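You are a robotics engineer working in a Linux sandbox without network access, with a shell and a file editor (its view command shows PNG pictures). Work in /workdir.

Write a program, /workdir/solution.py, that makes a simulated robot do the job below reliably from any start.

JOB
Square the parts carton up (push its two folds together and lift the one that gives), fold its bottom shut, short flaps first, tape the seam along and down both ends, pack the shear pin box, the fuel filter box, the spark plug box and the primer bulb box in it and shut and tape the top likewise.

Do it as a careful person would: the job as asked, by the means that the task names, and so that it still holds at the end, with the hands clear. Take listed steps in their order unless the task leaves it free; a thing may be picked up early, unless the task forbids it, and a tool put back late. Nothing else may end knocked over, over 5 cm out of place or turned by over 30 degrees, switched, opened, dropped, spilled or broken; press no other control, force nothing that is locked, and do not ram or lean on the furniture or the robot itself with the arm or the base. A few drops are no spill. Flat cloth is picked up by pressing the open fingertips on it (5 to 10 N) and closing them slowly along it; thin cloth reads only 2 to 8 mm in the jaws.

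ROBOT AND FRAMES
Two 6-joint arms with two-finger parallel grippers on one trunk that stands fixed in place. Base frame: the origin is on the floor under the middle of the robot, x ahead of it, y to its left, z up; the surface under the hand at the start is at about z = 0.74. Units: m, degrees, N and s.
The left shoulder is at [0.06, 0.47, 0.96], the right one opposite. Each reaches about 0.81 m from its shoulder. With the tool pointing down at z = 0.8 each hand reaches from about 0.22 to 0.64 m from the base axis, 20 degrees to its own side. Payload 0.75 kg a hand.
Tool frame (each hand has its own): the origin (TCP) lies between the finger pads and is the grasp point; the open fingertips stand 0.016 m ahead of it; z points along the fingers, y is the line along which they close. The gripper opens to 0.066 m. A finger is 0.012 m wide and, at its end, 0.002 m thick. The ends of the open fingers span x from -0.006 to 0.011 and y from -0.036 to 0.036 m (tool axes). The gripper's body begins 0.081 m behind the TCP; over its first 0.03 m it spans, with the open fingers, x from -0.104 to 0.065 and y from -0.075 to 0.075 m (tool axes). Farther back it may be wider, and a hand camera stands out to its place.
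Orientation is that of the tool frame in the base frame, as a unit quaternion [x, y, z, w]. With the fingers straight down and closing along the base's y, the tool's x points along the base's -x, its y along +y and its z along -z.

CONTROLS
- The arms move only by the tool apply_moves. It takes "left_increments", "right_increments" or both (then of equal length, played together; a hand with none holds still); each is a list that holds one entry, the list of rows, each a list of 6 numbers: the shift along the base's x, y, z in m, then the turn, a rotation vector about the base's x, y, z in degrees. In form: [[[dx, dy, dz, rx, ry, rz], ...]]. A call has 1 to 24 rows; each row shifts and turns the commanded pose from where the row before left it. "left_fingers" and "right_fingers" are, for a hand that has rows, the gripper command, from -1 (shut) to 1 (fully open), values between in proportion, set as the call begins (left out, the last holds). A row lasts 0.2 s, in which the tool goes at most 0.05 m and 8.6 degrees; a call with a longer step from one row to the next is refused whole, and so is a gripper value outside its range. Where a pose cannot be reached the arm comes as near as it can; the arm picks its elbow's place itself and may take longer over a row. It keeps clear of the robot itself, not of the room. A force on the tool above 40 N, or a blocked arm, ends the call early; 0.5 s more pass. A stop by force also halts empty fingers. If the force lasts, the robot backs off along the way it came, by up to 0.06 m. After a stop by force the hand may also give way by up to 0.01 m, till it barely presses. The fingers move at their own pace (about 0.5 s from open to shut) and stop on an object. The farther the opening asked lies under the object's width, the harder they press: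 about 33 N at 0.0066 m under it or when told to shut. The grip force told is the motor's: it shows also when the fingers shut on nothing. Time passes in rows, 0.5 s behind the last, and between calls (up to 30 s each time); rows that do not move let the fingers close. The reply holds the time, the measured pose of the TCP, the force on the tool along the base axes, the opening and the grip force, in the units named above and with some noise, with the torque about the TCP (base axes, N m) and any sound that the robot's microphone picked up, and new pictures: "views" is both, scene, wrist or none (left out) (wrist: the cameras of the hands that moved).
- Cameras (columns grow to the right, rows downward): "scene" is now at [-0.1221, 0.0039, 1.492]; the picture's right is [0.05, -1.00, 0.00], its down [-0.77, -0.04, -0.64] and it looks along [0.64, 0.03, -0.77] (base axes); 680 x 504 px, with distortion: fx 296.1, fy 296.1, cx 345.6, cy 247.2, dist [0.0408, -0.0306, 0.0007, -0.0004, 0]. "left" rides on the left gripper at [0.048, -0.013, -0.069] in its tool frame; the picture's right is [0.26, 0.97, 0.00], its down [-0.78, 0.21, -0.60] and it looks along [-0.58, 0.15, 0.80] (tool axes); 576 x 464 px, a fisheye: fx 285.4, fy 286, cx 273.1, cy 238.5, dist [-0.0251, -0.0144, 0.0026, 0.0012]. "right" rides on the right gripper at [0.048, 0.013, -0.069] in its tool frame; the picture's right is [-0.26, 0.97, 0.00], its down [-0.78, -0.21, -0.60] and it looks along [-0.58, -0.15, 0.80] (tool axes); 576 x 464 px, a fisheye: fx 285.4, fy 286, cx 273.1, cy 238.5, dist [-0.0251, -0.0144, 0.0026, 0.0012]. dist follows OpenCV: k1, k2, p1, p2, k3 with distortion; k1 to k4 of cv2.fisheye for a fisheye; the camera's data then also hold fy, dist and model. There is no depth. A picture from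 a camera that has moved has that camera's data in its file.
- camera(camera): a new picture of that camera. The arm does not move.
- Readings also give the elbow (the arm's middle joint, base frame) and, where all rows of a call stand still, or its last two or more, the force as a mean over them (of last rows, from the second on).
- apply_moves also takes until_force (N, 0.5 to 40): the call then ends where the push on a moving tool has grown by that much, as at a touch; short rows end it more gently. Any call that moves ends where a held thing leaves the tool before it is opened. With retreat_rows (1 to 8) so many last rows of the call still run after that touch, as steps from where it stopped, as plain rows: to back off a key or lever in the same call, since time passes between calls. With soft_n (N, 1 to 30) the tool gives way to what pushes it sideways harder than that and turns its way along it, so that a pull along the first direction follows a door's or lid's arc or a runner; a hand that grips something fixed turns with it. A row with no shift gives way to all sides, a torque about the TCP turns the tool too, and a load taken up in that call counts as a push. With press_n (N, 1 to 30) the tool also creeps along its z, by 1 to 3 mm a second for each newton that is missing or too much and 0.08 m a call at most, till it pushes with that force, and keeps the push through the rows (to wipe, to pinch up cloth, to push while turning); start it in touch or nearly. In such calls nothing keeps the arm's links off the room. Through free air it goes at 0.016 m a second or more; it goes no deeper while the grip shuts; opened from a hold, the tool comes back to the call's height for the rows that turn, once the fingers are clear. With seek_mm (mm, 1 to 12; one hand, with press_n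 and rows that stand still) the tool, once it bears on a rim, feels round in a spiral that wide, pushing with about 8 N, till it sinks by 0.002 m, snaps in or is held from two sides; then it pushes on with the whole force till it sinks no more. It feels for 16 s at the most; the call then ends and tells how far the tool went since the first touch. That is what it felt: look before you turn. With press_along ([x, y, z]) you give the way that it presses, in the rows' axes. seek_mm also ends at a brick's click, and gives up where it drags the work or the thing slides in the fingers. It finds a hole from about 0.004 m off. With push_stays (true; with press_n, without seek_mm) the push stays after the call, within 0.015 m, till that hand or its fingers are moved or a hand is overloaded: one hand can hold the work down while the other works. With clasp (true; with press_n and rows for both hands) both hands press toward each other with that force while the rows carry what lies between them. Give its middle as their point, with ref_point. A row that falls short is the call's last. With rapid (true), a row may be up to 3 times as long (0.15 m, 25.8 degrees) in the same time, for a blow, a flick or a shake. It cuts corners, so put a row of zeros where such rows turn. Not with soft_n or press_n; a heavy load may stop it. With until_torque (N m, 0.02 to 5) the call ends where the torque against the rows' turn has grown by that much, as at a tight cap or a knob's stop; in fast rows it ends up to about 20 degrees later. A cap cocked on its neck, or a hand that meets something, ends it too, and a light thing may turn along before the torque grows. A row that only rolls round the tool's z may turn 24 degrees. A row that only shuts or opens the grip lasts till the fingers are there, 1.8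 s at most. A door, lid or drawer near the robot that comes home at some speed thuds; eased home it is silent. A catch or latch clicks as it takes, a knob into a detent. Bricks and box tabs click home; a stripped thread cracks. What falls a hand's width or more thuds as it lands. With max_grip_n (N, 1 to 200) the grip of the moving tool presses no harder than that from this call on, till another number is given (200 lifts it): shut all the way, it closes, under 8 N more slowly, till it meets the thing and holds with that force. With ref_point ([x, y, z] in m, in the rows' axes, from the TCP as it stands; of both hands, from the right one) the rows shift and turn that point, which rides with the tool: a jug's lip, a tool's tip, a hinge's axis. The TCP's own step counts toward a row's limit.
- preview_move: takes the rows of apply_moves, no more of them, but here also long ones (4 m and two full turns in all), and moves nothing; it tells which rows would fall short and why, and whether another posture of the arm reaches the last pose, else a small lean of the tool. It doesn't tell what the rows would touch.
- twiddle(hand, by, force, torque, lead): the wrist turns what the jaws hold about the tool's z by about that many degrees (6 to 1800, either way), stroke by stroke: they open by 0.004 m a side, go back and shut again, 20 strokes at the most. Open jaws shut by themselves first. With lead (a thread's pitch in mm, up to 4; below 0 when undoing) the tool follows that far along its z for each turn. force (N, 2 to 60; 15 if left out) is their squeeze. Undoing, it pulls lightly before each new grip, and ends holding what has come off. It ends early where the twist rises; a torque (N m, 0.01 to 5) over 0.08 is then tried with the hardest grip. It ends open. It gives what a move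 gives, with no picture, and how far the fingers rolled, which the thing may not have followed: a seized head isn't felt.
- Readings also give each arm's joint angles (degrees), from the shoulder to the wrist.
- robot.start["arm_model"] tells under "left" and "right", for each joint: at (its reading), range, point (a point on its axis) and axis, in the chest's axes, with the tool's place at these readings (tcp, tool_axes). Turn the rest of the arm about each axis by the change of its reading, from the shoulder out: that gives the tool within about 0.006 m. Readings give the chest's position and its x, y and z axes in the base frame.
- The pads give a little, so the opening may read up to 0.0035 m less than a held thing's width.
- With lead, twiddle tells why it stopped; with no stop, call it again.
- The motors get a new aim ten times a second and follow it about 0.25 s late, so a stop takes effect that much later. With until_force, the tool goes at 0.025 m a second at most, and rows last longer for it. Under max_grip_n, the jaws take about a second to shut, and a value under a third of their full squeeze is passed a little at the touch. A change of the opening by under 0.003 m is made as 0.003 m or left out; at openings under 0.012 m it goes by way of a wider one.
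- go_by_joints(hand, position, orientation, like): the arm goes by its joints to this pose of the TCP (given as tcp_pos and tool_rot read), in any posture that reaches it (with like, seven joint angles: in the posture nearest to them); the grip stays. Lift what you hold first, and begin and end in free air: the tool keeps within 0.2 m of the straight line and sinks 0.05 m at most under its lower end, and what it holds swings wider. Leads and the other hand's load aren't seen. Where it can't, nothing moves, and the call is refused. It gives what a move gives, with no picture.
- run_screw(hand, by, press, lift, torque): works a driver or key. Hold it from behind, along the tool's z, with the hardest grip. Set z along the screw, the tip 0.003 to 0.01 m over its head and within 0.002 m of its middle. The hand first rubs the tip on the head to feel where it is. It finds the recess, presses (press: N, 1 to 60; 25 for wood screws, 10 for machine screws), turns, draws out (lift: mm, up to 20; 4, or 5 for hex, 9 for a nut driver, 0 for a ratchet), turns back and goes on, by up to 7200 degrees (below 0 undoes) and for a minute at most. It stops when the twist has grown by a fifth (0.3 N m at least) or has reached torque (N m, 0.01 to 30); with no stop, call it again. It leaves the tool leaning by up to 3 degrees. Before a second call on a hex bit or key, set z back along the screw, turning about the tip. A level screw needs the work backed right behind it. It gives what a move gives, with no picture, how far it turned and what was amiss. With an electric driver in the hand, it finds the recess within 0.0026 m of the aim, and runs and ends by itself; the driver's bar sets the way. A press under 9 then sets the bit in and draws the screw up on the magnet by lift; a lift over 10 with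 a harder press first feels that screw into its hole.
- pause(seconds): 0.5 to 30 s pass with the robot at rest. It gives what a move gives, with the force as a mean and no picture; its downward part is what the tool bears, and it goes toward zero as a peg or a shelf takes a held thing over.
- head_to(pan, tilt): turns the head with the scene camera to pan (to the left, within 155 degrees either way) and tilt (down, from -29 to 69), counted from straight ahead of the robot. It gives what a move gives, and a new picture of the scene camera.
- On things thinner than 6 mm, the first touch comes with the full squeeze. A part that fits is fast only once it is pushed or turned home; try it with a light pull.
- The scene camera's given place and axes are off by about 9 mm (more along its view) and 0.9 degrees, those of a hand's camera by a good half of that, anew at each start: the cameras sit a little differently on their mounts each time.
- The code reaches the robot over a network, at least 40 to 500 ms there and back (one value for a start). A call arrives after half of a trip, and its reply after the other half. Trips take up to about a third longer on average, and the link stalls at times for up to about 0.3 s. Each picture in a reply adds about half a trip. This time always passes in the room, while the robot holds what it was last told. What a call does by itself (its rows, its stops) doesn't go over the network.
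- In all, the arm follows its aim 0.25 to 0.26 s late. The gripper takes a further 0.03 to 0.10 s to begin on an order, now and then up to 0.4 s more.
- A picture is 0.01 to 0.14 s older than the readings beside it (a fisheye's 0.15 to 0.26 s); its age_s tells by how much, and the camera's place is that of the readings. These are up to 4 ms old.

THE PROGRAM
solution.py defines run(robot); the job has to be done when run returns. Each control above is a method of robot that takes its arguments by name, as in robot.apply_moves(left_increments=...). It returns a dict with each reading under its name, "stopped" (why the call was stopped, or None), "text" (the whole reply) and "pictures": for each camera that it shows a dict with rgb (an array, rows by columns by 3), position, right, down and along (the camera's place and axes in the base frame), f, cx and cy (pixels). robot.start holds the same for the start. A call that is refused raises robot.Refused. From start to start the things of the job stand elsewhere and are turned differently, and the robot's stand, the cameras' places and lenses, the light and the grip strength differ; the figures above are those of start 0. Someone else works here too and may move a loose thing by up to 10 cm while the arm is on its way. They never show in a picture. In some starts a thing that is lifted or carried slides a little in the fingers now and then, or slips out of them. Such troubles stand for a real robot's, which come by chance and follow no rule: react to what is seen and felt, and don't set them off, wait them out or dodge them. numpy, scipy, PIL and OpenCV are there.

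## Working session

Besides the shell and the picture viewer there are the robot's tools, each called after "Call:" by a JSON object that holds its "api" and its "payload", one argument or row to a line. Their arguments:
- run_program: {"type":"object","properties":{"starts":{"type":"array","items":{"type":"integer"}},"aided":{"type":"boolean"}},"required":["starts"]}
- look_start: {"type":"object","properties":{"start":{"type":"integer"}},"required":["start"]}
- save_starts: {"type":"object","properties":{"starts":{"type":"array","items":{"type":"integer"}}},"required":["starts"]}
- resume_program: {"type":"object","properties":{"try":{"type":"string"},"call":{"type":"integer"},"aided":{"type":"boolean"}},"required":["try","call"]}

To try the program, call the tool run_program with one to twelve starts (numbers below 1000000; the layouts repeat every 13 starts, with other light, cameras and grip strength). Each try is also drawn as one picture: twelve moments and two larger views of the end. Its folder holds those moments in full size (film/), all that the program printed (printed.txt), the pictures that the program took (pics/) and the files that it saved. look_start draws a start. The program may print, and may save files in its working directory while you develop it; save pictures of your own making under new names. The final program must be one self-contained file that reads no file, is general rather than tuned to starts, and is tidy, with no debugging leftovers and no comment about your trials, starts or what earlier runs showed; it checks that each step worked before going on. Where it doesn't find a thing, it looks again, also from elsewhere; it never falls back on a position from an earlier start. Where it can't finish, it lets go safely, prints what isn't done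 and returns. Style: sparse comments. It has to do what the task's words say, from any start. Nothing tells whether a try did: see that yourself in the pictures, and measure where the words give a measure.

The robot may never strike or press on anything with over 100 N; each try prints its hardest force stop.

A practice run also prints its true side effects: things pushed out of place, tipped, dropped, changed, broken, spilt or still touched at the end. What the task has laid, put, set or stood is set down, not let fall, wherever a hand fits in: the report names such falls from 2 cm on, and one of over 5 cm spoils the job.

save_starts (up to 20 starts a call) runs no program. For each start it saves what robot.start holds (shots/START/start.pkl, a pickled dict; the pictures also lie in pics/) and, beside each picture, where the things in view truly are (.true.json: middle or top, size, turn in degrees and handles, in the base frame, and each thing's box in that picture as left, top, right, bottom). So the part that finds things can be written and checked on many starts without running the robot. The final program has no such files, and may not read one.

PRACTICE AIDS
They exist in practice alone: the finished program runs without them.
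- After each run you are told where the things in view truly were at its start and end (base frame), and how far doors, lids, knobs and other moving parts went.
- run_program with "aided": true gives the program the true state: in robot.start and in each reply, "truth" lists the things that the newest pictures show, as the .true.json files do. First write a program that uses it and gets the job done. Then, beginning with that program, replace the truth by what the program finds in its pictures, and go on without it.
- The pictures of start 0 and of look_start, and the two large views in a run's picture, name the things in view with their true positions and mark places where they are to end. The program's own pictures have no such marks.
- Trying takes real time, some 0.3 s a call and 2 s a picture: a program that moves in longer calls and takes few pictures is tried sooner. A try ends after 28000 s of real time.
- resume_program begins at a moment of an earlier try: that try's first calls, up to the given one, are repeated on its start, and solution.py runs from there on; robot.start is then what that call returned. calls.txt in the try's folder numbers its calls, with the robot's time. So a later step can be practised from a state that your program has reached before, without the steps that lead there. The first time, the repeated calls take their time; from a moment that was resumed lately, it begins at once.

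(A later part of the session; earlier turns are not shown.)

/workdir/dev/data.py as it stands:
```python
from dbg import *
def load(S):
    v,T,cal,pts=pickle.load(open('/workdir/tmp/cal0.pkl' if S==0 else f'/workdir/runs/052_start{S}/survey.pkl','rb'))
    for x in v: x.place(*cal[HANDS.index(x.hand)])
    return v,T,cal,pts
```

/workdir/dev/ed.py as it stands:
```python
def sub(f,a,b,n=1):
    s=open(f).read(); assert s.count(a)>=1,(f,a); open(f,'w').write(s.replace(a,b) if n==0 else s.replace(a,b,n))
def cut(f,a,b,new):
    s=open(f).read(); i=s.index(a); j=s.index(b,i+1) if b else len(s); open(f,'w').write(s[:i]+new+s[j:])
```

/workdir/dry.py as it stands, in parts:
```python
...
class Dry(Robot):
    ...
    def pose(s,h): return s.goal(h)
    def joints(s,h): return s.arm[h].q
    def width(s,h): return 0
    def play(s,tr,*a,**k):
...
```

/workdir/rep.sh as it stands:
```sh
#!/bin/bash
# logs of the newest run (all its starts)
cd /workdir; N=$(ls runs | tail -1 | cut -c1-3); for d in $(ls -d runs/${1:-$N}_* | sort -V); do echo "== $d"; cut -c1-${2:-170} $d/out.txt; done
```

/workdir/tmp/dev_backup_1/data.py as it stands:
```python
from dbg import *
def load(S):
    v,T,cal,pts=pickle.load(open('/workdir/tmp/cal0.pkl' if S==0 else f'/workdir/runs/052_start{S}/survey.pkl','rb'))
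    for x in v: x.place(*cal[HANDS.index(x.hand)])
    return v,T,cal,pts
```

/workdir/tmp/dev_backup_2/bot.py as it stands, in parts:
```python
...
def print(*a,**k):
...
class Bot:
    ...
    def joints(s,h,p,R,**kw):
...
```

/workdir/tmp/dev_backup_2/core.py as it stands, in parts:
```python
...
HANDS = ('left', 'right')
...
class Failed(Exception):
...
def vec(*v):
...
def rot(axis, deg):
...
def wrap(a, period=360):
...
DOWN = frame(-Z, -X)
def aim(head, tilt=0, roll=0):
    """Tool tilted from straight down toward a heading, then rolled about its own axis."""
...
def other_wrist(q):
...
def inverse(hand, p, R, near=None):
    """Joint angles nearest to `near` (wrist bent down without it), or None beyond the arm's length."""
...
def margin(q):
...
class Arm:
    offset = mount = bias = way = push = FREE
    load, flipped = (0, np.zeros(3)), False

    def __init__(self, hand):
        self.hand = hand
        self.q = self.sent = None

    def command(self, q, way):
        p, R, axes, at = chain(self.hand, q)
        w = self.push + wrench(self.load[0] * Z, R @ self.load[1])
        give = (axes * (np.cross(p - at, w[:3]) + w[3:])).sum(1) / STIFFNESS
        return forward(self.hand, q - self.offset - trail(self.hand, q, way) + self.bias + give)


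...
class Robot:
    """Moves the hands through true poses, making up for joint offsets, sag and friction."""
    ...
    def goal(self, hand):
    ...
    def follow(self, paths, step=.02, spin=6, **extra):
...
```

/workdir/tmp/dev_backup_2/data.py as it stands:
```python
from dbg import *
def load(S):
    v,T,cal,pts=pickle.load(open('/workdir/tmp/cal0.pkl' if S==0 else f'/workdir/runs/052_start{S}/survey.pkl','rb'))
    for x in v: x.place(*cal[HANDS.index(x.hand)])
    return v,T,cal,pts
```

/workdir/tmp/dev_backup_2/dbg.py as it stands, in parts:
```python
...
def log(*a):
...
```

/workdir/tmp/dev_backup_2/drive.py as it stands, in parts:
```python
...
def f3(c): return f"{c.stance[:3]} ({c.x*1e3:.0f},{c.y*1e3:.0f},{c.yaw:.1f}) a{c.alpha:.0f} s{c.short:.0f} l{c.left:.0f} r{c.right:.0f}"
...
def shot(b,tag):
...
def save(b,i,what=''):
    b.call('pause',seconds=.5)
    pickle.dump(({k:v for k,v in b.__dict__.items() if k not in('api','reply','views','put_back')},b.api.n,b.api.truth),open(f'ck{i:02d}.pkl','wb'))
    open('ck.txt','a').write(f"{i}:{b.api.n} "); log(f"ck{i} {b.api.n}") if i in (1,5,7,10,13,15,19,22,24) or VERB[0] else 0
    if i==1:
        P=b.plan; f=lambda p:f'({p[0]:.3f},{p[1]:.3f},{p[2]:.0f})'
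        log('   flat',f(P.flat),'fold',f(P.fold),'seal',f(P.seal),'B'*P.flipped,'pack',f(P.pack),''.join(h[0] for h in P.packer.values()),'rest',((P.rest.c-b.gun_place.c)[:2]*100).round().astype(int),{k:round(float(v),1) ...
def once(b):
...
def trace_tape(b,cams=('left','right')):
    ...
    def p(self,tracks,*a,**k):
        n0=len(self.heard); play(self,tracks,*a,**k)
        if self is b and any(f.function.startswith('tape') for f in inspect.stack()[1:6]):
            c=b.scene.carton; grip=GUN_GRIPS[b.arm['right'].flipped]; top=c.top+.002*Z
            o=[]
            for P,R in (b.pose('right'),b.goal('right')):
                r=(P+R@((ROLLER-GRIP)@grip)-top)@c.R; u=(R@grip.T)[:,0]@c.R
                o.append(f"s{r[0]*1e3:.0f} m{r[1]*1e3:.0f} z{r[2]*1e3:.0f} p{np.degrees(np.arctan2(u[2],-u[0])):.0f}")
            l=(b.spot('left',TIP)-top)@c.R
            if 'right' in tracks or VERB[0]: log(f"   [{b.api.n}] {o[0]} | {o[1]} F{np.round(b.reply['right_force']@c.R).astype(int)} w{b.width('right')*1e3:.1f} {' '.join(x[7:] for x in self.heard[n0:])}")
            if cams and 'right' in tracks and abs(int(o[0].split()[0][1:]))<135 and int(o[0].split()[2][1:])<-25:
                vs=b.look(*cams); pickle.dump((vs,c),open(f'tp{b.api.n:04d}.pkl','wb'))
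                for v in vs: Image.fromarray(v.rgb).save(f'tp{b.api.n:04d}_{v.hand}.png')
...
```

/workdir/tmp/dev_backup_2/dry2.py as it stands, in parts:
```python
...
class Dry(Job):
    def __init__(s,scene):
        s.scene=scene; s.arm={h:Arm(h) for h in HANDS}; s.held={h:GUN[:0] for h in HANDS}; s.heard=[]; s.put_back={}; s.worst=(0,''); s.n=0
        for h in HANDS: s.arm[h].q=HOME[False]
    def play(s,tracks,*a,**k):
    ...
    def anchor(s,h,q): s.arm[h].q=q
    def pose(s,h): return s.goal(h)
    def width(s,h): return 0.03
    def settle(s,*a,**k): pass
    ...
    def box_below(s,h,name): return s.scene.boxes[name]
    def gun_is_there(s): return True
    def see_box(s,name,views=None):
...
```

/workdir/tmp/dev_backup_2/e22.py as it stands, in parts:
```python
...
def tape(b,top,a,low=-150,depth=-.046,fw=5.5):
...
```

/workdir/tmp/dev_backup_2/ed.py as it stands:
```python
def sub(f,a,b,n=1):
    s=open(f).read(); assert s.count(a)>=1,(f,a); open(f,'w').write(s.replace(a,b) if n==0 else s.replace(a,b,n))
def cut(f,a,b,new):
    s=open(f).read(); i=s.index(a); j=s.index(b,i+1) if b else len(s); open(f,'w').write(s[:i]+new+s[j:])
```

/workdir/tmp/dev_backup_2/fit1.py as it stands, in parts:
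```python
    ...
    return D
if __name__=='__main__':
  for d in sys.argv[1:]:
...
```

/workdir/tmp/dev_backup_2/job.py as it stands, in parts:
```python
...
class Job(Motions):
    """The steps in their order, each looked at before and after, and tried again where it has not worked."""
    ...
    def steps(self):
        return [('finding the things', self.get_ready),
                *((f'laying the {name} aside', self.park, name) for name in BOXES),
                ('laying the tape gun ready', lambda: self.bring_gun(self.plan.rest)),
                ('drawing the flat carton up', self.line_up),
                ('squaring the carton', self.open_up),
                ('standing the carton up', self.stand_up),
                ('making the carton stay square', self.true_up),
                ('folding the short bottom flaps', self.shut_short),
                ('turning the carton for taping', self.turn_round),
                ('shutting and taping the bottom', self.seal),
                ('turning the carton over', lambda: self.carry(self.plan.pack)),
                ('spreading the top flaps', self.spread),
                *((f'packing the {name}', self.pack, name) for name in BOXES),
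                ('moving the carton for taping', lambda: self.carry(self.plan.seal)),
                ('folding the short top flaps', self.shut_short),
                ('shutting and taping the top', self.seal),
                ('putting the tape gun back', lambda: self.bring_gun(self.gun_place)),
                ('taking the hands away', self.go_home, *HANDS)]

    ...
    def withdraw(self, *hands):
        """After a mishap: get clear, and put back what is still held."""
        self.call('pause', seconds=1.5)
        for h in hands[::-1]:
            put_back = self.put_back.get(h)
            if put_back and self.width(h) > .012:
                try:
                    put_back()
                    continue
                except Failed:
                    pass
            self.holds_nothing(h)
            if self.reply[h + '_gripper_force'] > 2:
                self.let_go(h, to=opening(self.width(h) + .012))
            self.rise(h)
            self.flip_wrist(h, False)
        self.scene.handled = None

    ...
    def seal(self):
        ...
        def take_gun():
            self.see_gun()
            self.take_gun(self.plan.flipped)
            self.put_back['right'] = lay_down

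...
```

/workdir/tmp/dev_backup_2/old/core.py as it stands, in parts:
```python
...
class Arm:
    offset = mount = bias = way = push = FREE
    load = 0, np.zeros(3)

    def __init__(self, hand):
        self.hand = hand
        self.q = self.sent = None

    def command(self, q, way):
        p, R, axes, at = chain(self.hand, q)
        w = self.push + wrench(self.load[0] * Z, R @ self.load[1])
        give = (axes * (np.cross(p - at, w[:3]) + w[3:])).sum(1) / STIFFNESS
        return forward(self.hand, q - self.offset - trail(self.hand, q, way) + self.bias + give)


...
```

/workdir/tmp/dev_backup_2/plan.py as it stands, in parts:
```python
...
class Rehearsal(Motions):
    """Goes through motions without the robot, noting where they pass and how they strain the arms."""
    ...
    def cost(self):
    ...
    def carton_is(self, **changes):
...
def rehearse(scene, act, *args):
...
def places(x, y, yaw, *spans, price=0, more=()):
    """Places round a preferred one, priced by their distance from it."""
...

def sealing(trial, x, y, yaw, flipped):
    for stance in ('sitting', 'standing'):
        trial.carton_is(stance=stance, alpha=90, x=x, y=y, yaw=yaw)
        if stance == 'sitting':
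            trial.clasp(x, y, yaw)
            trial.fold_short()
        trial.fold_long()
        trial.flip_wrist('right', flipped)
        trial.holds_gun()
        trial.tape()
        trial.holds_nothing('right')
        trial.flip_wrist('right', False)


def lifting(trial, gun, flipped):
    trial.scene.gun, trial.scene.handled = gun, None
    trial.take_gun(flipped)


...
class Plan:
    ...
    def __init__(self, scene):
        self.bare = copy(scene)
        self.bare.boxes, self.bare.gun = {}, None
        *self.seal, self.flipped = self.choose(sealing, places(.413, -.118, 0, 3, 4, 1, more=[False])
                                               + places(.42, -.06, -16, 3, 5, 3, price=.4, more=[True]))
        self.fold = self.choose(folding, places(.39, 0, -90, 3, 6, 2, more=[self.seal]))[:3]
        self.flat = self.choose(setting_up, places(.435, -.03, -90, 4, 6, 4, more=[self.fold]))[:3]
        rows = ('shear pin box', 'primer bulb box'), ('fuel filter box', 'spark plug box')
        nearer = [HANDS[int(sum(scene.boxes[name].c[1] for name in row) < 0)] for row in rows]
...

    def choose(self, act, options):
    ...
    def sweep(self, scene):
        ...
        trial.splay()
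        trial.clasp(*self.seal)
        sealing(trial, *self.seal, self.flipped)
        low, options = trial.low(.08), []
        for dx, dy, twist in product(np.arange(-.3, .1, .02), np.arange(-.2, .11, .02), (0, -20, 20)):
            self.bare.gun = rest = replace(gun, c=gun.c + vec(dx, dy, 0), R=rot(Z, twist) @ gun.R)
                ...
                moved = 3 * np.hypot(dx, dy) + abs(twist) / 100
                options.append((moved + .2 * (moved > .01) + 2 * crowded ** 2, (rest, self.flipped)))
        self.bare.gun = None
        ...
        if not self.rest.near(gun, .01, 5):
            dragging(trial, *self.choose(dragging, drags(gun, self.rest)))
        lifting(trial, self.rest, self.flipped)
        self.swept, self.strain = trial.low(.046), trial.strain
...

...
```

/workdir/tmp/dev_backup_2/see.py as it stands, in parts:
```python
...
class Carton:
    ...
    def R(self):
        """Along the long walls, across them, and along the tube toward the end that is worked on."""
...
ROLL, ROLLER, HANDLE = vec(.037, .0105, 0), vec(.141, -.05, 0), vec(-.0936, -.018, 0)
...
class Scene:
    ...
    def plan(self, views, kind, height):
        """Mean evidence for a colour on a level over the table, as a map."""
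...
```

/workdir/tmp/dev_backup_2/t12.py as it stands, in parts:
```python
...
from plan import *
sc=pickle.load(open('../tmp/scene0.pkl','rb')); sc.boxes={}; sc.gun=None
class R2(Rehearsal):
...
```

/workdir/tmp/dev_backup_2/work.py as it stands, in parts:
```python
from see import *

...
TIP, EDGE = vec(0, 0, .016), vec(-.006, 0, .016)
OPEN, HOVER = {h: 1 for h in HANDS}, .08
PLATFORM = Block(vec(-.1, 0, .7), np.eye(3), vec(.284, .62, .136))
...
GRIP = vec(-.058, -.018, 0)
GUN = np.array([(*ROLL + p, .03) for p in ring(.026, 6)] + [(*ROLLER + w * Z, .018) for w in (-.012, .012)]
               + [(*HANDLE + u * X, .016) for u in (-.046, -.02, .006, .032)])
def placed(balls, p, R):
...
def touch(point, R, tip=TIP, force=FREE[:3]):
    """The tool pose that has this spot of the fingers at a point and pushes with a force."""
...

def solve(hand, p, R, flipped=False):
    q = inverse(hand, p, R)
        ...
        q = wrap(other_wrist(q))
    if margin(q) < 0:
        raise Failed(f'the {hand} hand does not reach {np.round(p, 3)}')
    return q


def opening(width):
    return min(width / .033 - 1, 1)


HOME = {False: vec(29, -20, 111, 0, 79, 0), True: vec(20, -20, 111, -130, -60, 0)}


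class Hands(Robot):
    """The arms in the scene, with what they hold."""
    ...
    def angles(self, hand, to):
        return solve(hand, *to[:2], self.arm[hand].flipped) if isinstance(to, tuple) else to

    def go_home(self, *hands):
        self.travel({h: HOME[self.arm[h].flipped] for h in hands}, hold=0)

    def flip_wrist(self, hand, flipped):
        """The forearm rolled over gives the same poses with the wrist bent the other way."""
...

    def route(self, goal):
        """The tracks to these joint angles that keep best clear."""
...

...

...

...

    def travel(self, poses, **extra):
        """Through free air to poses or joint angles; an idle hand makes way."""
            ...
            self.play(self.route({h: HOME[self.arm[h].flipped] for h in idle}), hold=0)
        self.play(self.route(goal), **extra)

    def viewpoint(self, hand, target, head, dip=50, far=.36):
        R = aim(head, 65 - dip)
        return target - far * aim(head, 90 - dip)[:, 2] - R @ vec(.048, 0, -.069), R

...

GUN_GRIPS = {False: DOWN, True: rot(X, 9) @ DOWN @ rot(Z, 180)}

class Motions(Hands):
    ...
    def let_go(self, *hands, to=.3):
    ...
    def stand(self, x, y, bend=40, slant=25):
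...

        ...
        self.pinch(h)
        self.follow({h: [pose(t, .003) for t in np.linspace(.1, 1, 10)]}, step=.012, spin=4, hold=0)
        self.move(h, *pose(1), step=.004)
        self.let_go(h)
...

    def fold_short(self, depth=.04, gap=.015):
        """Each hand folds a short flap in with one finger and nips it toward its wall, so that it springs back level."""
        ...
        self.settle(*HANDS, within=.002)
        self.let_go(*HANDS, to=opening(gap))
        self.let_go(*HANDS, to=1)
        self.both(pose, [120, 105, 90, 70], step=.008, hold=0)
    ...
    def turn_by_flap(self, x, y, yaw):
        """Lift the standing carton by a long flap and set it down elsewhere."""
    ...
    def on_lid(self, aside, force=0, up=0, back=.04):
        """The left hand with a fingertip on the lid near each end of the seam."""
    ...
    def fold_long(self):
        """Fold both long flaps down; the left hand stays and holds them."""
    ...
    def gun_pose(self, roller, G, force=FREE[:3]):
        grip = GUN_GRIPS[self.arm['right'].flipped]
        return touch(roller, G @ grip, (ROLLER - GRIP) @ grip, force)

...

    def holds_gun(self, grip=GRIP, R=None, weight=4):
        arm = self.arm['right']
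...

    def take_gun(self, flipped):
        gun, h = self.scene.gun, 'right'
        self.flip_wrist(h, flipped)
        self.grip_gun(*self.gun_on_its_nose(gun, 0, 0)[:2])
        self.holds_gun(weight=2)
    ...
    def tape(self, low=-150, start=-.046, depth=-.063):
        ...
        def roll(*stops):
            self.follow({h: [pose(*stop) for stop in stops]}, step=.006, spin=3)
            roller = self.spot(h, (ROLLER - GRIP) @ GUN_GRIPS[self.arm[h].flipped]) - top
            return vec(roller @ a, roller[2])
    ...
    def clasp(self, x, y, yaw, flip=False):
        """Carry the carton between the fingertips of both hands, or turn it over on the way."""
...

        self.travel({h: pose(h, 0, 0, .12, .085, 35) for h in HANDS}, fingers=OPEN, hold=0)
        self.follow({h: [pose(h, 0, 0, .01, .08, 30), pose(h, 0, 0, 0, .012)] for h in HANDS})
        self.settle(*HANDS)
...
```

```bash
cd /workdir/dev; python3 - <<'E'
from ed import *
sub('core.py',"    load, flipped = (0, np.zeros(3)), False","    load = 0, np.zeros(3)")
f='work.py'
cut(f,"def solve(","    if margin(q) < 0:","def solve(hand, p, R):\n    q = inverse(hand, p, R)\n")
sub(f,"HOME = {False: vec(29, -20, 111, 0, 79, 0), True: vec(20, -20, 111, -130, -60, 0)}\n\n\n","")
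sub(f,"OPEN, HOVER = {h: 1 for h in HANDS}, .08","OPEN, HOVER, HOME = {h: 1 for h in HANDS}, .08, vec(29, -20, 111, 0, 79, 0)")
sub(f,"solve(hand, *to[:2], self.arm[hand].flipped)","solve(hand, *to[:2])")
cut(f,"    def flip_wrist(","    def route(","")
sub(f,"HOME[self.arm[h].flipped]","HOME",0); sub(f,"HOME[False]","HOME",0)
sub(f,"GUN_GRIPS = {False: DOWN, True: rot(X, 9) @ DOWN @ rot(Z, 180)}","# slanting along the handle, the pads hold the gun against twisting\nGUN_GRIP = aim(0, 40, 180)")
sub(f,'''        grip = GUN_GRIPS[self.arm['right'].flipped]
        return touch(roller, G @ grip, (ROLLER - GRIP) @ grip, force)''','''        return touch(roller, G @ GUN_GRIP, (ROLLER - GRIP) @ GUN_GRIP, force)''')
cut(f,"    def holds_gun(","    def gun_is_there(",'''    def holds_gun(self, grip=GRIP, R=GUN_GRIP, weight=4):
        self.held['right'] = placed(GUN, -grip @ R, R.T)
        self.arm['right'].load = weight, (.022 * X - grip) @ R

''')
sub(f,"def take_gun(self, flipped):","def take_gun(self):"); sub(f,"        self.flip_wrist(h, flipped)\n",""); sub(f,"        self.flip_wrist(h, False)\n","")
sub(f,"GUN_GRIPS[self.arm[h].flipped]","GUN_GRIP")
f='plan.py'
sub(f,"HOME[False]","HOME"); sub(f,"def sealing(trial, x, y, yaw, flipped):","def sealing(trial, x, y, yaw):")
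sub(f,"        trial.flip_wrist('right', flipped)\n",""); sub(f,"        trial.flip_wrist('right', False)\n","")
sub(f,"def lifting(trial, gun, flipped):","def lifting(trial, gun):"); sub(f,"trial.take_gun(flipped)","trial.take_gun()")
cut(f,"        *self.seal, self.flipped","        self.fold =","        self.seal = self.choose(sealing, places(.41, -.12, -8, 3, 6, 3))\n")
sub(f,"*self.seal, self.flipped)","*self.seal)"); sub(f,"(rest, self.flipped)","(rest,)"); sub(f,"self.rest, self.flipped)","self.rest)")
sub(f,"(0, -20, 20)):","(0, -15, -30, -45, -60)):")
f='job.py'
sub(f,"            self.flip_wrist(h, False)\n",""); sub(f,"self.take_gun(self.plan.flipped)","self.take_gun()")
sub('drive.py',"'B'*P.flipped,",""); sub('drive.py',"GUN_GRIPS[b.arm['right'].flipped]","GUN_GRIP"); sub('drive.py',".astype(int),{k",".astype(int),round(P.rest.yaw),{k")
sub('dry2.py',"'B'*P.flipped,",""); sub('dry2.py',"HOME[False]","HOME"); sub('dry2.py',".astype(int),{k",".astype(int),round(P.rest.yaw),{k")
E
cat > t16.py <<'E'
import sys
from data import *
from job import *
S=int(sys.argv[1]); sc=pickle.load(open(f'../tmp/scene{S}.pkl','rb')); sc.boxes={}; sc.gun=None
for yaw in (-32,-24,-16,-8,0):
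    for x in (.39,.41,.43):
        o=[]
        for y in (-.16,-.13,-.10,-.07,-.04,-.01):
            t=rehearse(sc,sealing,x,y,yaw); k=max(t.strain,key=t.strain.get); o.append(f'{min(t.cost(),99):5.1f}{k[:3] if t.cost()>.1 else "   "}')
        print(yaw,x,*o,sep='\t',flush=True)
E
export OMP_NUM_THREADS=1; (python3 t16.py 0 > ../tmp/a.txt 2>&1 & python3 t16.py 6 > ../tmp/b.txt 2>&1; wait); cat ../tmp/a.txt; echo; cat ../tmp/b.txt
```

```text
-32	0.39	 99.0rea	 99.0rea	 99.0rea	 99.0rea	 99.0rea	 99.0rea
-32	0.41	 99.0rea	 99.0rea	 99.0rea	 99.0rea	 99.0rea	 99.0rea
-32	0.43	 99.0rea	 99.0rea	 99.0rea	 99.0rea	 99.0rea	 99.0rea
-24	0.39	 99.0rea	 99.0rea	 99.0rea	 99.0rea	 99.0rea	 99.0rea
-24	0.41	 99.0rea	 99.0rea	 99.0rea	 99.0rea	 99.0rea	 99.0rea
-24	0.43	 99.0rea	 99.0rea	 99.0rea	 99.0rea	 99.0rea	  1.1lim
-16	0.39	 99.0rea	 99.0rea	 99.0rea	 99.0rea	 99.0rea	  0.9lim
-16	0.41	 99.0rea	 99.0rea	  1.0lim	  0.7lim	  0.5lim	  0.7loa
-16	0.43	 99.0rea	 99.0rea	  0.4lim	  0.3lim	  0.6loa	  1.4loa
-8	0.39	  0.7lim	  0.7lim	  0.6lim	  0.4pla	  0.4pla	  1.0loa
-8	0.41	  0.2wri	  0.1   	  0.0   	  0.2loa	  0.7loa	 99.0rea
-8	0.43	  0.9wri	  0.3wri	  0.2loa	  0.8loa	 99.0rea	 99.0rea
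0	0.39	  4.0wri	 99.0rea	  1.1wri	  0.9wri	  1.6loa	 99.0rea
0	0.41	  4.4wri	 99.0rea	 99.0rea	  3.0wri	 99.0rea	 99.0rea
0	0.43	 99.0rea	  6.0wri	 99.0rea	 99.0rea	 99.0rea	 99.0rea

-32	0.39	 99.0rea	 99.0rea	 99.0rea	 99.0rea	 99.0rea	 99.0rea
-32	0.41	 99.0rea	 99.0rea	 99.0rea	 99.0rea	 99.0rea	 99.0rea
-32	0.43	 99.0rea	 99.0rea	 99.0rea	 99.0rea	 99.0rea	 99.0rea
-24	0.39	 99.0rea	 99.0rea	 99.0rea	 99.0rea	 99.0rea	 99.0rea
-24	0.41	 99.0rea	 99.0rea	 99.0rea	 99.0rea	 99.0rea	 99.0rea
-24	0.43	 99.0rea	 99.0rea	 99.0rea	 99.0rea	 99.0rea	  4.3edg
-16	0.39	 99.0rea	 99.0rea	 99.0rea	 99.0rea	 99.0rea	  7.0edg
-16	0.41	 99.0rea	 99.0rea	 99.0rea	 12.1edg	  7.7edg	  4.7edg
-16	0.43	 99.0rea	 99.0rea	 13.4edg	  8.7edg	  5.4edg	  3.7edg
-8	0.39	 36.3edg	 28.4edg	 21.4edg	 15.3edg	 10.4edg	  7.1edg
-8	0.41	 30.2edg	 22.8edg	 16.6edg	 11.5edg	  7.8edg	  6.5edg
-8	0.43	 26.1edg	 18.9edg	 13.2edg	  9.1edg	 99.0rea	 99.0rea
0	0.39	 99.0rea	 99.0rea	 22.0edg	 15.9edg	 11.6edg	 99.0rea
0	0.41	 34.6edg	 99.0rea	 99.0rea	 14.6edg	 99.0rea	 99.0rea
0	0.43	 99.0rea	 23.1edg	 99.0rea	 99.0rea	 99.0rea	 99.0rea
```

```bash
cd /workdir/dev; cat > t16.py <<'E'
import sys
from data import *
from job import *
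sc=pickle.load(open(f'../tmp/scene0.pkl','rb')); sc.boxes={}; sc.gun=None; sc.table=replace(sc.table,c=sc.table.c-.3*X); sc.leaflet=replace(sc.leaflet,c=sc.leaflet.c+X)
def mk(f,stances=('sitting','standing')):
    def g(t,x,y,yaw):
        for s in stances: t.carton_is(stance=s,alpha=90,x=x,y=y,yaw=yaw); f(t,x,y,yaw)
    return g
def tp(t,*a): t.arm['left'].q=t.angles('left',t.on_lid(0)); t.holds_gun(); t.tape()
def tb(t,*a): t.carton_is(x=.39,y=0,yaw=-90); t.turn_by_flap(*a)
def fl(t,*a): t.clasp(.39,0.,0.,flip=True)
ACT=dict(tape=mk(tp),long=mk(lambda t,*a:t.fold_long()),short=mk(lambda t,*a:t.fold_short(),['sitting']),clasp=mk(lambda t,*a:t.clasp(*a),['sitting']),turn=mk(tb,['standing']),flip=mk(fl,['standing']))
def grid(names,yaws=(-40,-30,-20,-10,0),xs=(.39,.42,.45),ys=(-.14,-.10,-.06,-.02,.02,.06)):
  for yaw in yaws:
    for x in xs:
        o=[]
        for n in names:
            for y in ys:
                t=rehearse(sc,ACT[n],x,y,yaw); k=max(t.strain,key=t.strain.get); c=t.cost(); o.append('. ' if c<.1 else k[:2] if c<1 else '##' if c>50 else k[:2].upper())
            o.append('|')
        print(f'{yaw:4}',x,*o,flush=True)
if __name__=='__main__': print(sys.argv[1:]); grid(sys.argv[1:])
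E
export OMP_NUM_THREADS=1; (python3 t16.py tape long clasp > ../tmp/a.txt 2>&1 & python3 t16.py short turn flip > ../tmp/b.txt 2>&1; wait); paste ../tmp/a.txt ../tmp/b.txt
```

```text
['tape', 'long', 'clasp']	['short', 'turn', 'flip']
 -40 0.39 ## lo LO ## ## ## | ## ## ## ## ## st | ## ## ## ## ## ## |	 -40 0.39 .  .  .  .  .  .  | .  .  .  .  .  ## | ## ## ## ## ## ## |
 -40 0.42 ## ## LO LO ## ## | ## ## ## ## ## ## | ## ## ## ## ## ## |	 -40 0.42 .  .  .  .  .  .  | .  .  .  .  st ## | ## ## ## ## ## ## |
 -40 0.45 ## ## ## LO ## ## | ## ## ## ## ## ## | ## ## ## ## ## ## |	 -40 0.45 .  .  .  .  .  .  | .  .  .  .  ## ## | ## ## ## ## ## ## |
 -30 0.39 .  .  .  lo LO ## | ## .  .  .  wr WR | ## ## ## ## ## WR |	 -30 0.39 .  .  .  .  .  .  | .  .  .  .  .  st | ## TA TA TA WR ## |
 -30 0.42 ## .  .  lo LO ## | ## ## st .  .  wr | ## ## ## ## ## ## |	 -30 0.42 .  .  .  .  .  .  | .  .  .  .  .  ## | ## ## ## TA TA WR |
 -30 0.45 ## LI .  lo LO ## | ## ## ## ## ## st | ## ## ## ## ## ## |	 -30 0.45 .  .  .  .  .  st | .  .  .  .  .  ## | ## ## ## ## TA TA |
 -20 0.39 pl pl pl pl lo LO | .  .  .  .  .  .  | ## ## ## ## li li |	 -20 0.39 .  .  .  .  .  .  | .  .  .  .  .  .  | TA TA TA TA TA TA |
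 -20 0.42 .  .  .  lo LO ## | LI .  .  .  .  .  | ## ## li li li li |	 -20 0.42 .  .  .  .  .  ## | .  .  .  .  .  .  | TA TA TA TA TA TA |
 -20 0.45 ## .  lo LO ## ## | ## li .  .  .  .  | ## ## ## li .  .  |	 -20 0.45 .  .  .  .  ## ## | .  .  .  .  .  st | ## TA TA TA TA TA |
 -10 0.39 pl pl pl lo LO ## | .  .  .  .  .  .  | li li li li .  .  |	 -10 0.39 .  .  .  .  .  ## | .  .  .  .  .  .  | TA TA TA TA TA TA |
 -10 0.42 .  .  lo LO ## ## | .  .  .  .  .  .  | li .  .  .  .  .  |	 -10 0.42 .  .  .  .  ## ## | .  .  .  .  .  .  | TA TA TA TA TA TA |
 -10 0.45 wr lo ## ## ## ## | .  .  .  .  .  .  | li li .  .  .  .  |	 -10 0.45 .  .  .  ## ## ## | .  .  .  .  .  .  | TA TA TA TA TA TA |
   0 0.39 ## WR LO ## ## ## | .  .  .  .  .  .  | .  .  .  .  .  .  |	   0 0.39 .  .  .  .  ## ## | .  .  .  .  .  .  | TA TA TA TA TA TA |
   0 0.42 WR ## ## ## ## ## | .  .  .  .  .  .  | .  .  .  .  .  .  |	   0 0.42 .  .  .  ## ## ## | .  .  .  .  .  .  | TA TA TA TA TA TA |
   0 0.45 ## ## ## ## ## ## | .  .  .  .  .  .  | .  .  .  .  .  .  |	   0 0.45 .  ## ## ## ## ## | .  .  .  .  .  .  | TA TA TA TA TA TA |
```

```bash
cd /workdir/dev; cat > t17.py <<'E'
from t16 import *
import core
def tr(self,paths,*a):
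    for h,P in paths.items():
        for p in P[-3:]:
            q=inverse(h,p[0],p[1],self.arm[h].q); print('  ',h[0],None if q is None else q.round().astype(int),end='')
            if q is not None: self.arm[h].q=q
    print(); return {h:[self.arm[h].q] for h in paths}
Rehearsal.trace=tr
for pl in ((.42,-.1,-20),(.43,0,-25)):
    print(pl); t=Rehearsal(sc); ACT['clasp'](t,*pl)
print('long'); t=Rehearsal(sc); mk(lambda t,*a:t.fold_long(),['sitting'])(t,.44,-.02,-30)
E
python3 t17.py | cut -c1-200
```

```text
(0.42, -0.1, -20)
   l [  30   53   65   56   66 -107]   l [  32   69   57   89   75 -124]   r [  15   17  141  105   40 -151]   r [  19   43  132  128   77 -176]
   l [  33   69   56   89   74 -124]   l [  33   69   56   89   74 -124]   r [  21   43  131  130   76 -175]   r [  21   43  131  130   76 -175]
   l [  33   67   57   89   74 -123]   l [  33   67   57   89   74 -123]   l [  33   67   57   89   74 -123]   r [  21   41  132  130   75 -174]   r [  21   41  132  130   75 -174]   r [  21   41  132
   l [  33   69   56   89   74 -124]   r [  21   43  131  130   76 -175]
   l [  33   69   56   89   74 -124]   l [  30   53   65   56   66 -107]   l [ 30  42  57  46  76 -89]   r [  20   43  131  130   76 -176]   r [  15   17  141  105   40 -151]   r [ 16  -9 133  59  42 
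(0.43, 0, -25)
   l [  19   52   67   52   76 -116]   l [  22   66   62   80   86 -128]   r [  37   20  133  132   29 -155]   r [  39   44  124  153   69 -175]
   l [  23   66   62   81   85 -128]   l [  23   66   62   81   85 -128]   r [  40   45  122  153   68 -174]   r [  40   45  122  153   68 -174]
   l [  23   65   63   81   85 -127]   l [  23   65   63   81   85 -127]   l [  23   65   63   81   85 -127]   r [  40   42  122  153   66 -173]   r [  40   42  122  153   66 -173]   r [  40   42  122
   l [  23   66   62   81   85 -128]   r [  40   45  122  153   68 -174]
   l [  23   66   62   81   86 -128]   l [  19   52   67   52   76 -116]   l [  20   41   60   45   86 -101]   r [  40   45  122  153   68 -174]   r [  37   20  133  132   29 -155]   r [ 38  -2 126  5
long
   l [  20   60   43   54   90 -106]   r [  39    8  133  105   15 -121]
   l [  29   56   48   56   83 -102]   l [  30   57   48   56   82 -102]   l [  31   57   48   56   81 -102]   r [ 44  18 113  63  13 -74]   r [ 44  20 110  62  12 -72]   r [ 45  22 109  62  12 -72]
   l [  32   58   48   56   79 -102]   l [  32   59   48   57   79 -103]   l [  33   59   48   57   78 -103]   r [ 45  23 107  63  12 -74]   r [ 45  25 106  68  11 -78]   r [ 45  26 106  71  11 -81]
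   l [  33   58   48   57   78 -102]   l [  34   49   67   59   72 -110]
   l [  38   50   66   60   70 -107]   l [  38   51   66   60   69 -108]
   r [ 45  23 105  54  13 -64]   r [ 38  -6 131  53  20 -67]
```

```bash
cd /workdir/dev; python3 - <<'E'
from ed import *
f='work.py'
cut(f,"def solve(","def opening(",'''def solve(hand, first, *later):
    """Joint angles for a pose; the wrist is bent the other way round only if that suits the later poses far better."""
    def room(q):
        least = margin(q)
        for p, R, *_ in later:
            q = inverse(hand, p, R, q)
            least = min(least, margin(q))
        return least

    q = inverse(hand, *first[:2])
    if q is not None and later and min(room(wrap(other_wrist(q))), 25) > room(q) + 8:
        q = wrap(other_wrist(q))
    if margin(q) < 0:
        raise Failed(f'the {hand} hand does not reach {np.round(first[0], 3)}')
    return q


''')
sub(f,"solve(hand, *to[:2])","solve(hand, to)")
sub(f,'''        self.travel({h: pose(h, 0, 0, .12, .085, 35) for h in HANDS}, fingers=OPEN, hold=0)
        self.follow({h: [pose(h, 0, 0, .01, .08, 30)''','''        self.travel({h: solve(h, pose(h, 0, 0, .12, .085, 35), *(pose(h, t / 6) for t in range(7))) for h in HANDS},
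                    fingers=OPEN, hold=0)
        self.follow({h: [pose(h, 0, 0, .01, .08, 30)''')
sub(f,'''        self.play(self.route(goal), **extra)
''','''        self.play(self.route(goal), **extra)
        for h, q in goal.items():
            if self.joints(h)[4] * q[4] < -100:
                self.anchor(h, q)
''')
sub('dry2.py',"    def width(s,h)","    def joints(s,h): return s.arm[h].q\n    def width(s,h)")
sub('t16.py',"clasp=mk(lambda t,*a:t.clasp(*a),['sitting'])","clasp=mk(lambda t,*a:(t.carton_is(x=.39,y=0,yaw=0),t.clasp(*a)),['sitting'])")
sub('t16.py',"(-40,-30,-20,-10,0),xs=(.39,.42,.45),ys=(-.14,-.10,-.06,-.02,.02,.06)","(-30,-24,-18,-12,-6),xs=(.40,.42,.44),ys=(-.15,-.12,-.09,-.06,-.03,0,.03)")
E
export OMP_NUM_THREADS=1; (python3 t16.py tape long > ../tmp/a.txt 2>&1 & python3 t16.py clasp flip > ../tmp/b.txt 2>&1; wait); paste ../tmp/a.txt ../tmp/b.txt
```

```text
['tape', 'long']	['clasp', 'flip']
 -30 0.4 ## .  .  .  lo LO LO | ## ## .  .  .  .  wr |	 -30 0.4 ## ## ## ## li WR WR | ## ## ## TA TA TA WR |
 -30 0.42 ## li .  .  lo LO LO | ## ## ## st .  .  .  |	 -30 0.42 ## ## ## ## ## LI wr | ## ## ## ## TA TA TA |
 -30 0.44 ## ## .  .  lo LO LO | ## ## ## ## ## st .  |	 -30 0.44 ## ## ## ## ## ## ## | ## ## ## ## ## TA TA |
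 -24 0.4 .  .  .  .  .  lo LO | ## .  .  .  .  .  .  |	 -24 0.4 ## ## li li .  .  .  | ## TA TA TA TA TA TA |
 -24 0.42 LI .  .  .  .  lo LO | ## LI .  .  .  .  .  |	 -24 0.42 ## ## ## li li .  .  | ## ## TA TA TA TA TA |
 -24 0.44 ## li .  .  lo lo LO | ## ## li .  .  .  .  |	 -24 0.44 ## ## ## ## li li li | ## ## ## TA TA TA TA |
 -18 0.4 .  .  .  .  .  lo LO | .  .  .  .  .  .  .  |	 -18 0.4 li li .  .  .  .  .  | TA TA TA TA TA TA TA |
 -18 0.42 .  .  .  .  lo lo ## | ST .  .  .  .  .  .  |	 -18 0.42 ## li li .  .  .  .  | TA TA TA TA TA TA TA |
 -18 0.44 LI .  .  lo lo LO ## | ## li .  .  .  .  .  |	 -18 0.44 ## ## li li .  .  .  | ## TA TA TA TA TA TA |
 -12 0.4 pl .  .  .  lo lo ## | .  .  .  .  .  .  .  |	 -12 0.4 .  .  .  .  .  .  .  | TA TA TA TA TA TA TA |
 -12 0.42 .  .  .  lo lo ## ## | .  .  .  .  .  .  .  |	 -12 0.42 li .  .  .  .  .  .  | TA TA TA TA TA TA TA |
 -12 0.44 .  .  lo lo ## ## ## | li .  .  .  .  .  .  |	 -12 0.44 ## li .  .  .  .  .  | TA TA TA TA TA TA TA |
  -6 0.4 wr pl pl lo lo ## ## | .  .  .  .  .  .  .  |	  -6 0.4 .  .  .  .  .  .  .  | TA TA TA TA TA TA TA |
  -6 0.42 wr wr lo lo ## ## ## | .  .  .  .  .  .  .  |	  -6 0.42 .  .  .  .  .  .  .  | TA TA TA TA TA TA TA |
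  -6 0.44 ## WR LO ## ## ## ## | .  .  .  .  .  .  .  |	  -6 0.44 li .  .  .  .  .  .  | TA TA TA TA TA TA TA |
```

```bash
cd /workdir; cat runs/065_start4/ck.txt; echo; sed -n '197,221p' runs/065_start4/calls.txt | tr '\n' ';'; ls runs/065_start4/film; cat > dev/t17.py <<'E'
from drive import *
import glob
for d in sys.argv[1:]:
  for f in sorted(glob.glob(f'/workdir/runs/{d}/fit*.pkl')):
    views,guess,free,c,T=pickle.load(open(f,'rb'))
    if 'alpha' in free or c.stance=='lying': print(d,f[-8:-4],f3(guess),'->',f3(c),T['inside']['top'],T['inside']['yaw'],T['left wall']['now'])
E
cd dev; python3 t17.py 065_start4 065_start9 065_start1
```

```text
1:46 2:73 3:103 4:130 5:157 6:161 7:177 8:204 9:221 
197 346.8 s apply_moves;198 348.4 s apply_moves;199 350.4 s apply_moves;200 354.7 s apply_moves;201 355.8 s pause;202 355.9 s camera;203 356.0 s camera;204 357.5 s pause;205 360.9 s apply_moves;206 362.8 s apply_moves;207 364.2 s apply_moves;208 365.6 s apply_moves;209 367.0 s apply_moves;210 368.8 s apply_moves;211 370.8 s apply_moves;212 372.4 s apply_moves;213 377.5 s apply_moves;214 378.8 s apply_moves;215 380.4 s apply_moves;216 381.6 s apply_moves;217 384.1 s apply_moves;218 385.2 s pause;219 385.3 s camera;220 385.5 s camera;221 386.9 s pause;00_0s.png
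01_22s.png
02_43s.png
03_92s.png
04_111s.png
05_141s.png
06_166s.png
07_207s.png
08_244s.png
09_308s.png
10_366s.png
11_415s.png
065_start4 0165 lyi (430,-113,-84.5) a0 s0 l0 r0 -> lyi (430,-114,-85.1) a0 s0 l0 r0 [0.382, -0.04, 0.813] -84.0 2.0
065_start4 0176 lyi (450,-30,-90.0) a0 s0 l0 r0 -> lyi (450,-33,-90.4) a0 s0 l0 r0 [0.408, 0.046, 0.813] -89.0 2.0
065_start4 0181 lyi (450,-33,-90.4) a0 s0 l0 r0 -> lyi (450,-32,-90.3) a0 s0 l0 r0 [0.408, 0.046, 0.813] -89.0 2.0
065_start4 0203 lyi (450,-11,-90.3) a45 s0 l0 r0 -> lyi (457,-15,-90.3) a44 s0 l0 r0 [0.414, 0.048, 0.813] -89.0 42.8
065_start4 0220 sta (390,0,-90.3) a38 s0 l0 r0 -> sta (422,2,-118.4) a36 s0 l0 r0 [0.473, 0.053, 0.901] -117.0 35.5
065_start4 0230 sta (422,2,-118.4) a36 s0 l0 r0 -> sta (422,4,-118.0) a36 s0 l0 r0 [0.473, 0.053, 0.901] -117.0 35.5
065_start4 0239 sta (422,4,-118.0) a36 s0 l0 r0 -> sta (423,4,-118.2) a36 s0 l0 r0 [0.473, 0.053, 0.901] -117.0 35.5
065_start4 0248 sta (423,4,-118.2) a36 s0 l0 r0 -> sta (422,4,-118.0) a36 s0 l0 r0 [0.473, 0.053, 0.901] -117.0 35.5
065_start9 0151 lyi (348,-41,-90.2) a0 s0 l0 r0 -> lyi (348,-43,-89.5) a0 s0 l0 r0 [0.311, 0.027, 0.813] -90.0 2.0
065_start9 0162 lyi (435,-10,-90.0) a0 s0 l0 r0 -> lyi (414,-14,-95.5) a0 s0 l0 r0 [0.385, 0.058, 0.813] -95.0 2.0
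065_start9 0173 lyi (435,-10,-90.0) a0 s0 l0 r0 -> lyi (426,-11,-93.6) a0 s0 l0 r0 [0.394, 0.061, 0.813] -93.0 2.0
065_start9 0178 lyi (426,-11,-93.6) a0 s0 l0 r0 -> lyi (426,-11,-93.6) a0 s0 l0 r0 [0.394, 0.061, 0.813] -93.0 2.0
065_start9 0198 lyi (428,9,-93.6) a45 s0 l0 r0 -> lyi (433,6,-94.1) a48 s0 l0 r0 [0.399, 0.06, 0.813] -94.0 46.0
065_start9 0214 sta (390,0,-94.1) a42 s0 l0 r0 -> sta (430,8,-101.0) a41 s0 l0 r0 [0.468, 0.058, 0.901] -102.0 41.0
065_start9 0229 sta (390,0,-90.0) a90 s0 l0 r0 -> sta (400,2,-87.9) a86 s0 l0 r0 [0.402, 0.007, 0.901] -88.0 86.5
065_start1 0192 lyi (422,-44,-87.2) a0 s0 l0 r0 -> lyi (421,-43,-87.0) a0 s0 l0 r0 [0.376, 0.022, 0.813] -88.0 2.0
065_start1 0202 lyi (435,-30,-90.0) a0 s0 l0 r0 -> lyi (434,-30,-90.7) a0 s0 l0 r0 [0.393, 0.038, 0.813] -91.0 2.0
065_start1 0207 lyi (434,-30,-90.7) a0 s0 l0 r0 -> lyi (435,-30,-90.4) a0 s0 l0 r0 [0.393, 0.038, 0.813] -91.0 2.0
065_start1 0228 lyi (435,-10,-90.4) a45 s0 l0 r0 -> lyi (441,-11,-91.2) a45 s0 l0 r0 [0.399, 0.039, 0.813] -92.0 45.2
065_start1 0245 sta (390,0,-91.2) a39 s0 l0 r0 -> sta (392,10,-91.8) a40 s0 l0 r0 [0.416, 0.06, 0.901] -92.0 39.8
065_start1 0260 sta (390,0,-90.0) a90 s0 l0 r0 -> sta (386,-0,-89.7) a86 s0 l0 r0 [0.382, 0.001, 0.901] -90.0 85.8
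```

```bash
cd /workdir/dev; python3 - <<'E'
from ed import *
f='work.py'
sub(f,"        self.follow({h: [pose(t, .003) for t in np.linspace(.1, 1, 10)]}, step=.012, spin=4, hold=0)\n",
"        for t in (.3,.6,.8,1): self.follow({h: [pose(k, .003 + .024 * k * k) for k in (t-.1, t)]}, step=.012, spin=4)\n")
sub(f,"depth=.04, gap=.015","depth=.04, gap=.0165")
sub(f,'''        self.let_go(*HANDS, to=opening(gap))
''','''        with suppress(Stopped):  # a nip that barely touches counts as a lost hold
            self.let_go(*HANDS, to=opening(gap))
''')
sub(f,"from see import *","from contextlib import suppress\nfrom see import *")
sub('job.py','''            if self.reply[h + '_gripper_force'] > 2:
                self.let_go(h, to=opening(self.width(h) + .012))
''','''            with suppress(Stopped):
                self.let_go(h, to=opening(self.width(h) + .03))
''')
open('drive.py','a').write('''def film(b,name,first=0):
    """a scene picture and the carton's true pose after every play within a motion"""
    import inspect
    play=Robot.play; n=[0]
    def p(self,tracks,*a,**k):
        play(self,tracks,*a,**k)
        if self is b and any(f.function==name for f in inspect.stack(0)[1:6]):
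            n[0]+=1
            if n[0]>first:
                shot(b,name); T=b.api.fresh; w=next((T[k] for k in T if k.endswith('wall')),{}); i=T.get('inside',{})
                log(f"   [{b.api.n}]",i.get('top'),i.get('yaw'),np.round(w.get('axis',0),2),*[f"{k[0]}{k.split()[1][0]}{T[k]['now']:.0f}" for k in T if k.endswith('flap') and abs(T[k]['now'])>3],*[f"{h[0]} e{((b.pose(h)[0]-b.goal(h)[0])*1e3).round().astype(int)} w{b.width(h)*1e3:.1f}" for h in tracks])
    Job.play=p
''')
E
echo '{"run":"065","step":8,"stop":9,"pre":"film(b,\"stand\",4); once(b)","snap":0}' > cfg.json
```

```text
(no output)
```

Call:
{"api": "resume_program", "payload": {
  "try": "065_start4",
  "call": 204,
  "aided": true
}}

```text
start 4: the program ran to its end; ended at 396 s after 31 calls; force stops 0; side effects: none; picture: runs/067_start4/film.png
truly, at the start (base frame, m): parts carton middle [0.424, -0.035, 0.742], turned -84.0 degrees; shear pin box middle [0.304, -0.326, 0.752], turned 38.0 degrees; parts carton inside top [0.382, -0.04, 0.813], turned -84.0 degrees; fuel filter box middle [0.335, 0.139, 0.758], turned -149.0 degrees; spark plug box middle [0.44, 0.191, 0.753], turned 56.0 degrees; primer bulb box middle [0.513, -0.316, 0.756], turned -176.0 degrees; parts carton back wall middle [0.438, -0.174, 0.751], turned to 178.0 degrees (shut 90.0, open 0.0); parts carton back top flap middle [0.522, -0.165, 0.751], turned to 0.0 degrees (shut 90.0, open 0.0); parts carton back bottom flap middle [0.355, -0.183, 0.751], turned to 0.0 degrees (shut 90.0, open 0.0); parts carton left bottom flap middle [0.341, -0.014, 0.748], turned to 0.0 degrees (shut 90.0, open 0.0); parts carton left wall middle [0.42, -0.005, 0.748], turned to 2.0 degrees (shut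 90.0, open 0.0); red tape gun middle [0.537, -0.469, 0.769], turned 11.0 degrees; parts carton front bottom flap middle [0.34, -0.044, 0.742], turned to 0.0 degrees (shut 90.0, open 0.0); parts carton left top flap middle [0.5, 0.003, 0.748], turned to 0.0 degrees (shut 90.0, open 0.0); parts carton front top flap middle [0.507, -0.026, 0.742], turned to 0.0 degrees (shut 90.0, open 0.0); leaflet middle [0.753, 0.004, 0.873], turned -106.0 degrees
truly, at the end (base frame, m): parts carton middle [0.316, 0.053, 0.859], turned -90.0 degrees; shear pin box middle [0.296, -0.357, 0.752], turned 26.0 degrees; parts carton inside top [0.388, 0.054, 0.901], turned -90.0 degrees; fuel filter box middle [0.314, 0.319, 0.758], turned 150.0 degrees; spark plug box middle [0.556, 0.307, 0.753], turned -18.0 degrees; primer bulb box middle [0.537, -0.335, 0.756], turned -164.0 degrees; parts carton right bottom flap middle [0.366, -0.098, 0.939], turned to -0.0 degrees (shut 90.0, open 0.0); parts carton left bottom flap middle [0.368, 0.104, 0.939], turned to 0.0 degrees (shut 90.0, open 0.0); parts carton front bottom flap middle [0.317, 0.053, 0.943], turned to 0.6 degrees (shut 90.0, open 0.0); parts carton back bottom flap middle [0.419, -0.048, 0.943], turned to -2.8 degrees (shut 90.0, open 0.0); parts carton right wall middle [0.366, -0.098, 0.859], turned to 43.4 degrees (shut 90.0, open 0.0); parts carton left wall middle [0.368, 0.104, 0.859], turned to 43.4 degrees (shut 90.0, open 0.0); parts carton back wall middle [0.417, -0.048, 0.859], turned to 136.6 degrees (shut 90.0, open 0.0); parts carton right top flap middle [0.366, -0.098, 0.779], turned to 1.0 degrees (shut 90.0, open 0.0); parts carton left top flap middle [0.368, 0.105, 0.779], turned to -1.4 degrees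 (shut 90.0, open 0.0); parts carton front top flap middle [0.317, 0.053, 0.775], turned to 1.5 degrees (shut 90.0, open 0.0)
truly, parts that move: parts carton back wall turns from 90 (shut) to 0 (open) degrees: 178 at the start, 75 to 178 on the way, 136.6 at the end; parts carton back top flap turns from 90 (shut) to 0 (open) degrees: 0 at the start, -0.2 to 0.1 on the way, 0.1 at the end; parts carton back bottom flap turns from 90 (shut) to 0 (open) degrees: 0 at the start, -11.3 to 1 on the way, -2.8 at the end; parts carton left bottom flap turns from 90 (shut) to 0 (open) degrees: 0 at the start, 0 to 0 on the way, 0 at the end; parts carton left wall turns from 90 (shut) to 0 (open) degrees: 2 at the start, 2 to 105 on the way, 43.4 at the end; parts carton front bottom flap turns from 90 (shut) to 0 (open) degrees: 0 at the start, 0 to 0.6 on the way, 0.6 at the end; parts carton left top flap turns from 90 (shut) to 0 (open) degrees: 0 at the start, -1.8 to 0 on the way, -1.4 at the end; parts carton front top flap turns from 90 (shut) to 0 (open) degrees: 0 at the start, 0 to 2.9 on the way, 1.5 at the end
```

```bash
cd /workdir; ./rep.sh; python3 mos.py 4 1.3 $(for f in $(ls runs/067_start4/s0*stand*.png | tail -8); do echo $f:230,110,470,330; done)
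```

```text
== runs/067_start4
   [210] [0.414, 0.048, 0.813] -89.0 [-1.   -0.01  0.  ] r e[0 1 1] w65.9
   [212] [0.414, 0.048, 0.813] -89.0 [-1.   -0.01  0.  ] r e[-1 -2 -2] w65.9
   [214] [0.441, 0.08, 0.875] -92.0 [-0.89  0.04  0.45] bb-11 r e[ 0 -1  0] w2.5
   [216] [0.439, 0.081, 0.875] -92.0 [-0.89  0.03  0.45] bb-11 r e[1 0 1] w2.5
   [218] [0.427, 0.074, 0.907] -92.0 [-0.7   0.04  0.72] bb-8 r e[ 0 -2 -5] w2.5
   [220] [0.4, 0.057, 0.921] -90.0 [-0.44  0.05  0.9 ] bb-6 r e[-1 -2 -6] w2.3
   [222] [0.396, 0.054, 0.925] -90.0 [-0.27  0.05  0.96] bb-6 r e[ 0 -3 -6] w2.3
   [224] [0.392, 0.057, 0.915] -90.0 [-0.1   0.06  0.99] bb-6 r e[-1 -3 -5] w2.3
   [226] [0.396, 0.06, 0.902] -90.0 [0.03 0.03 1.  ] r e[ 3 -2  2] w2.3
   [228] [0.388, 0.054, 0.901] -90.0 [0. 0. 1.] r e[ 1 -4 -3] w42.4
   [230] [0.388, 0.054, 0.901] -90.0 [0. 0. 1.] r e[ 1 -4 -4] w42.4
   [234] fit sta (369,-2,-90.8) a43 s0 l0 r0 d(-21,-2,-0.5) q0.96 | a43 s0/-0 l1/-3
(1248, 572)
```

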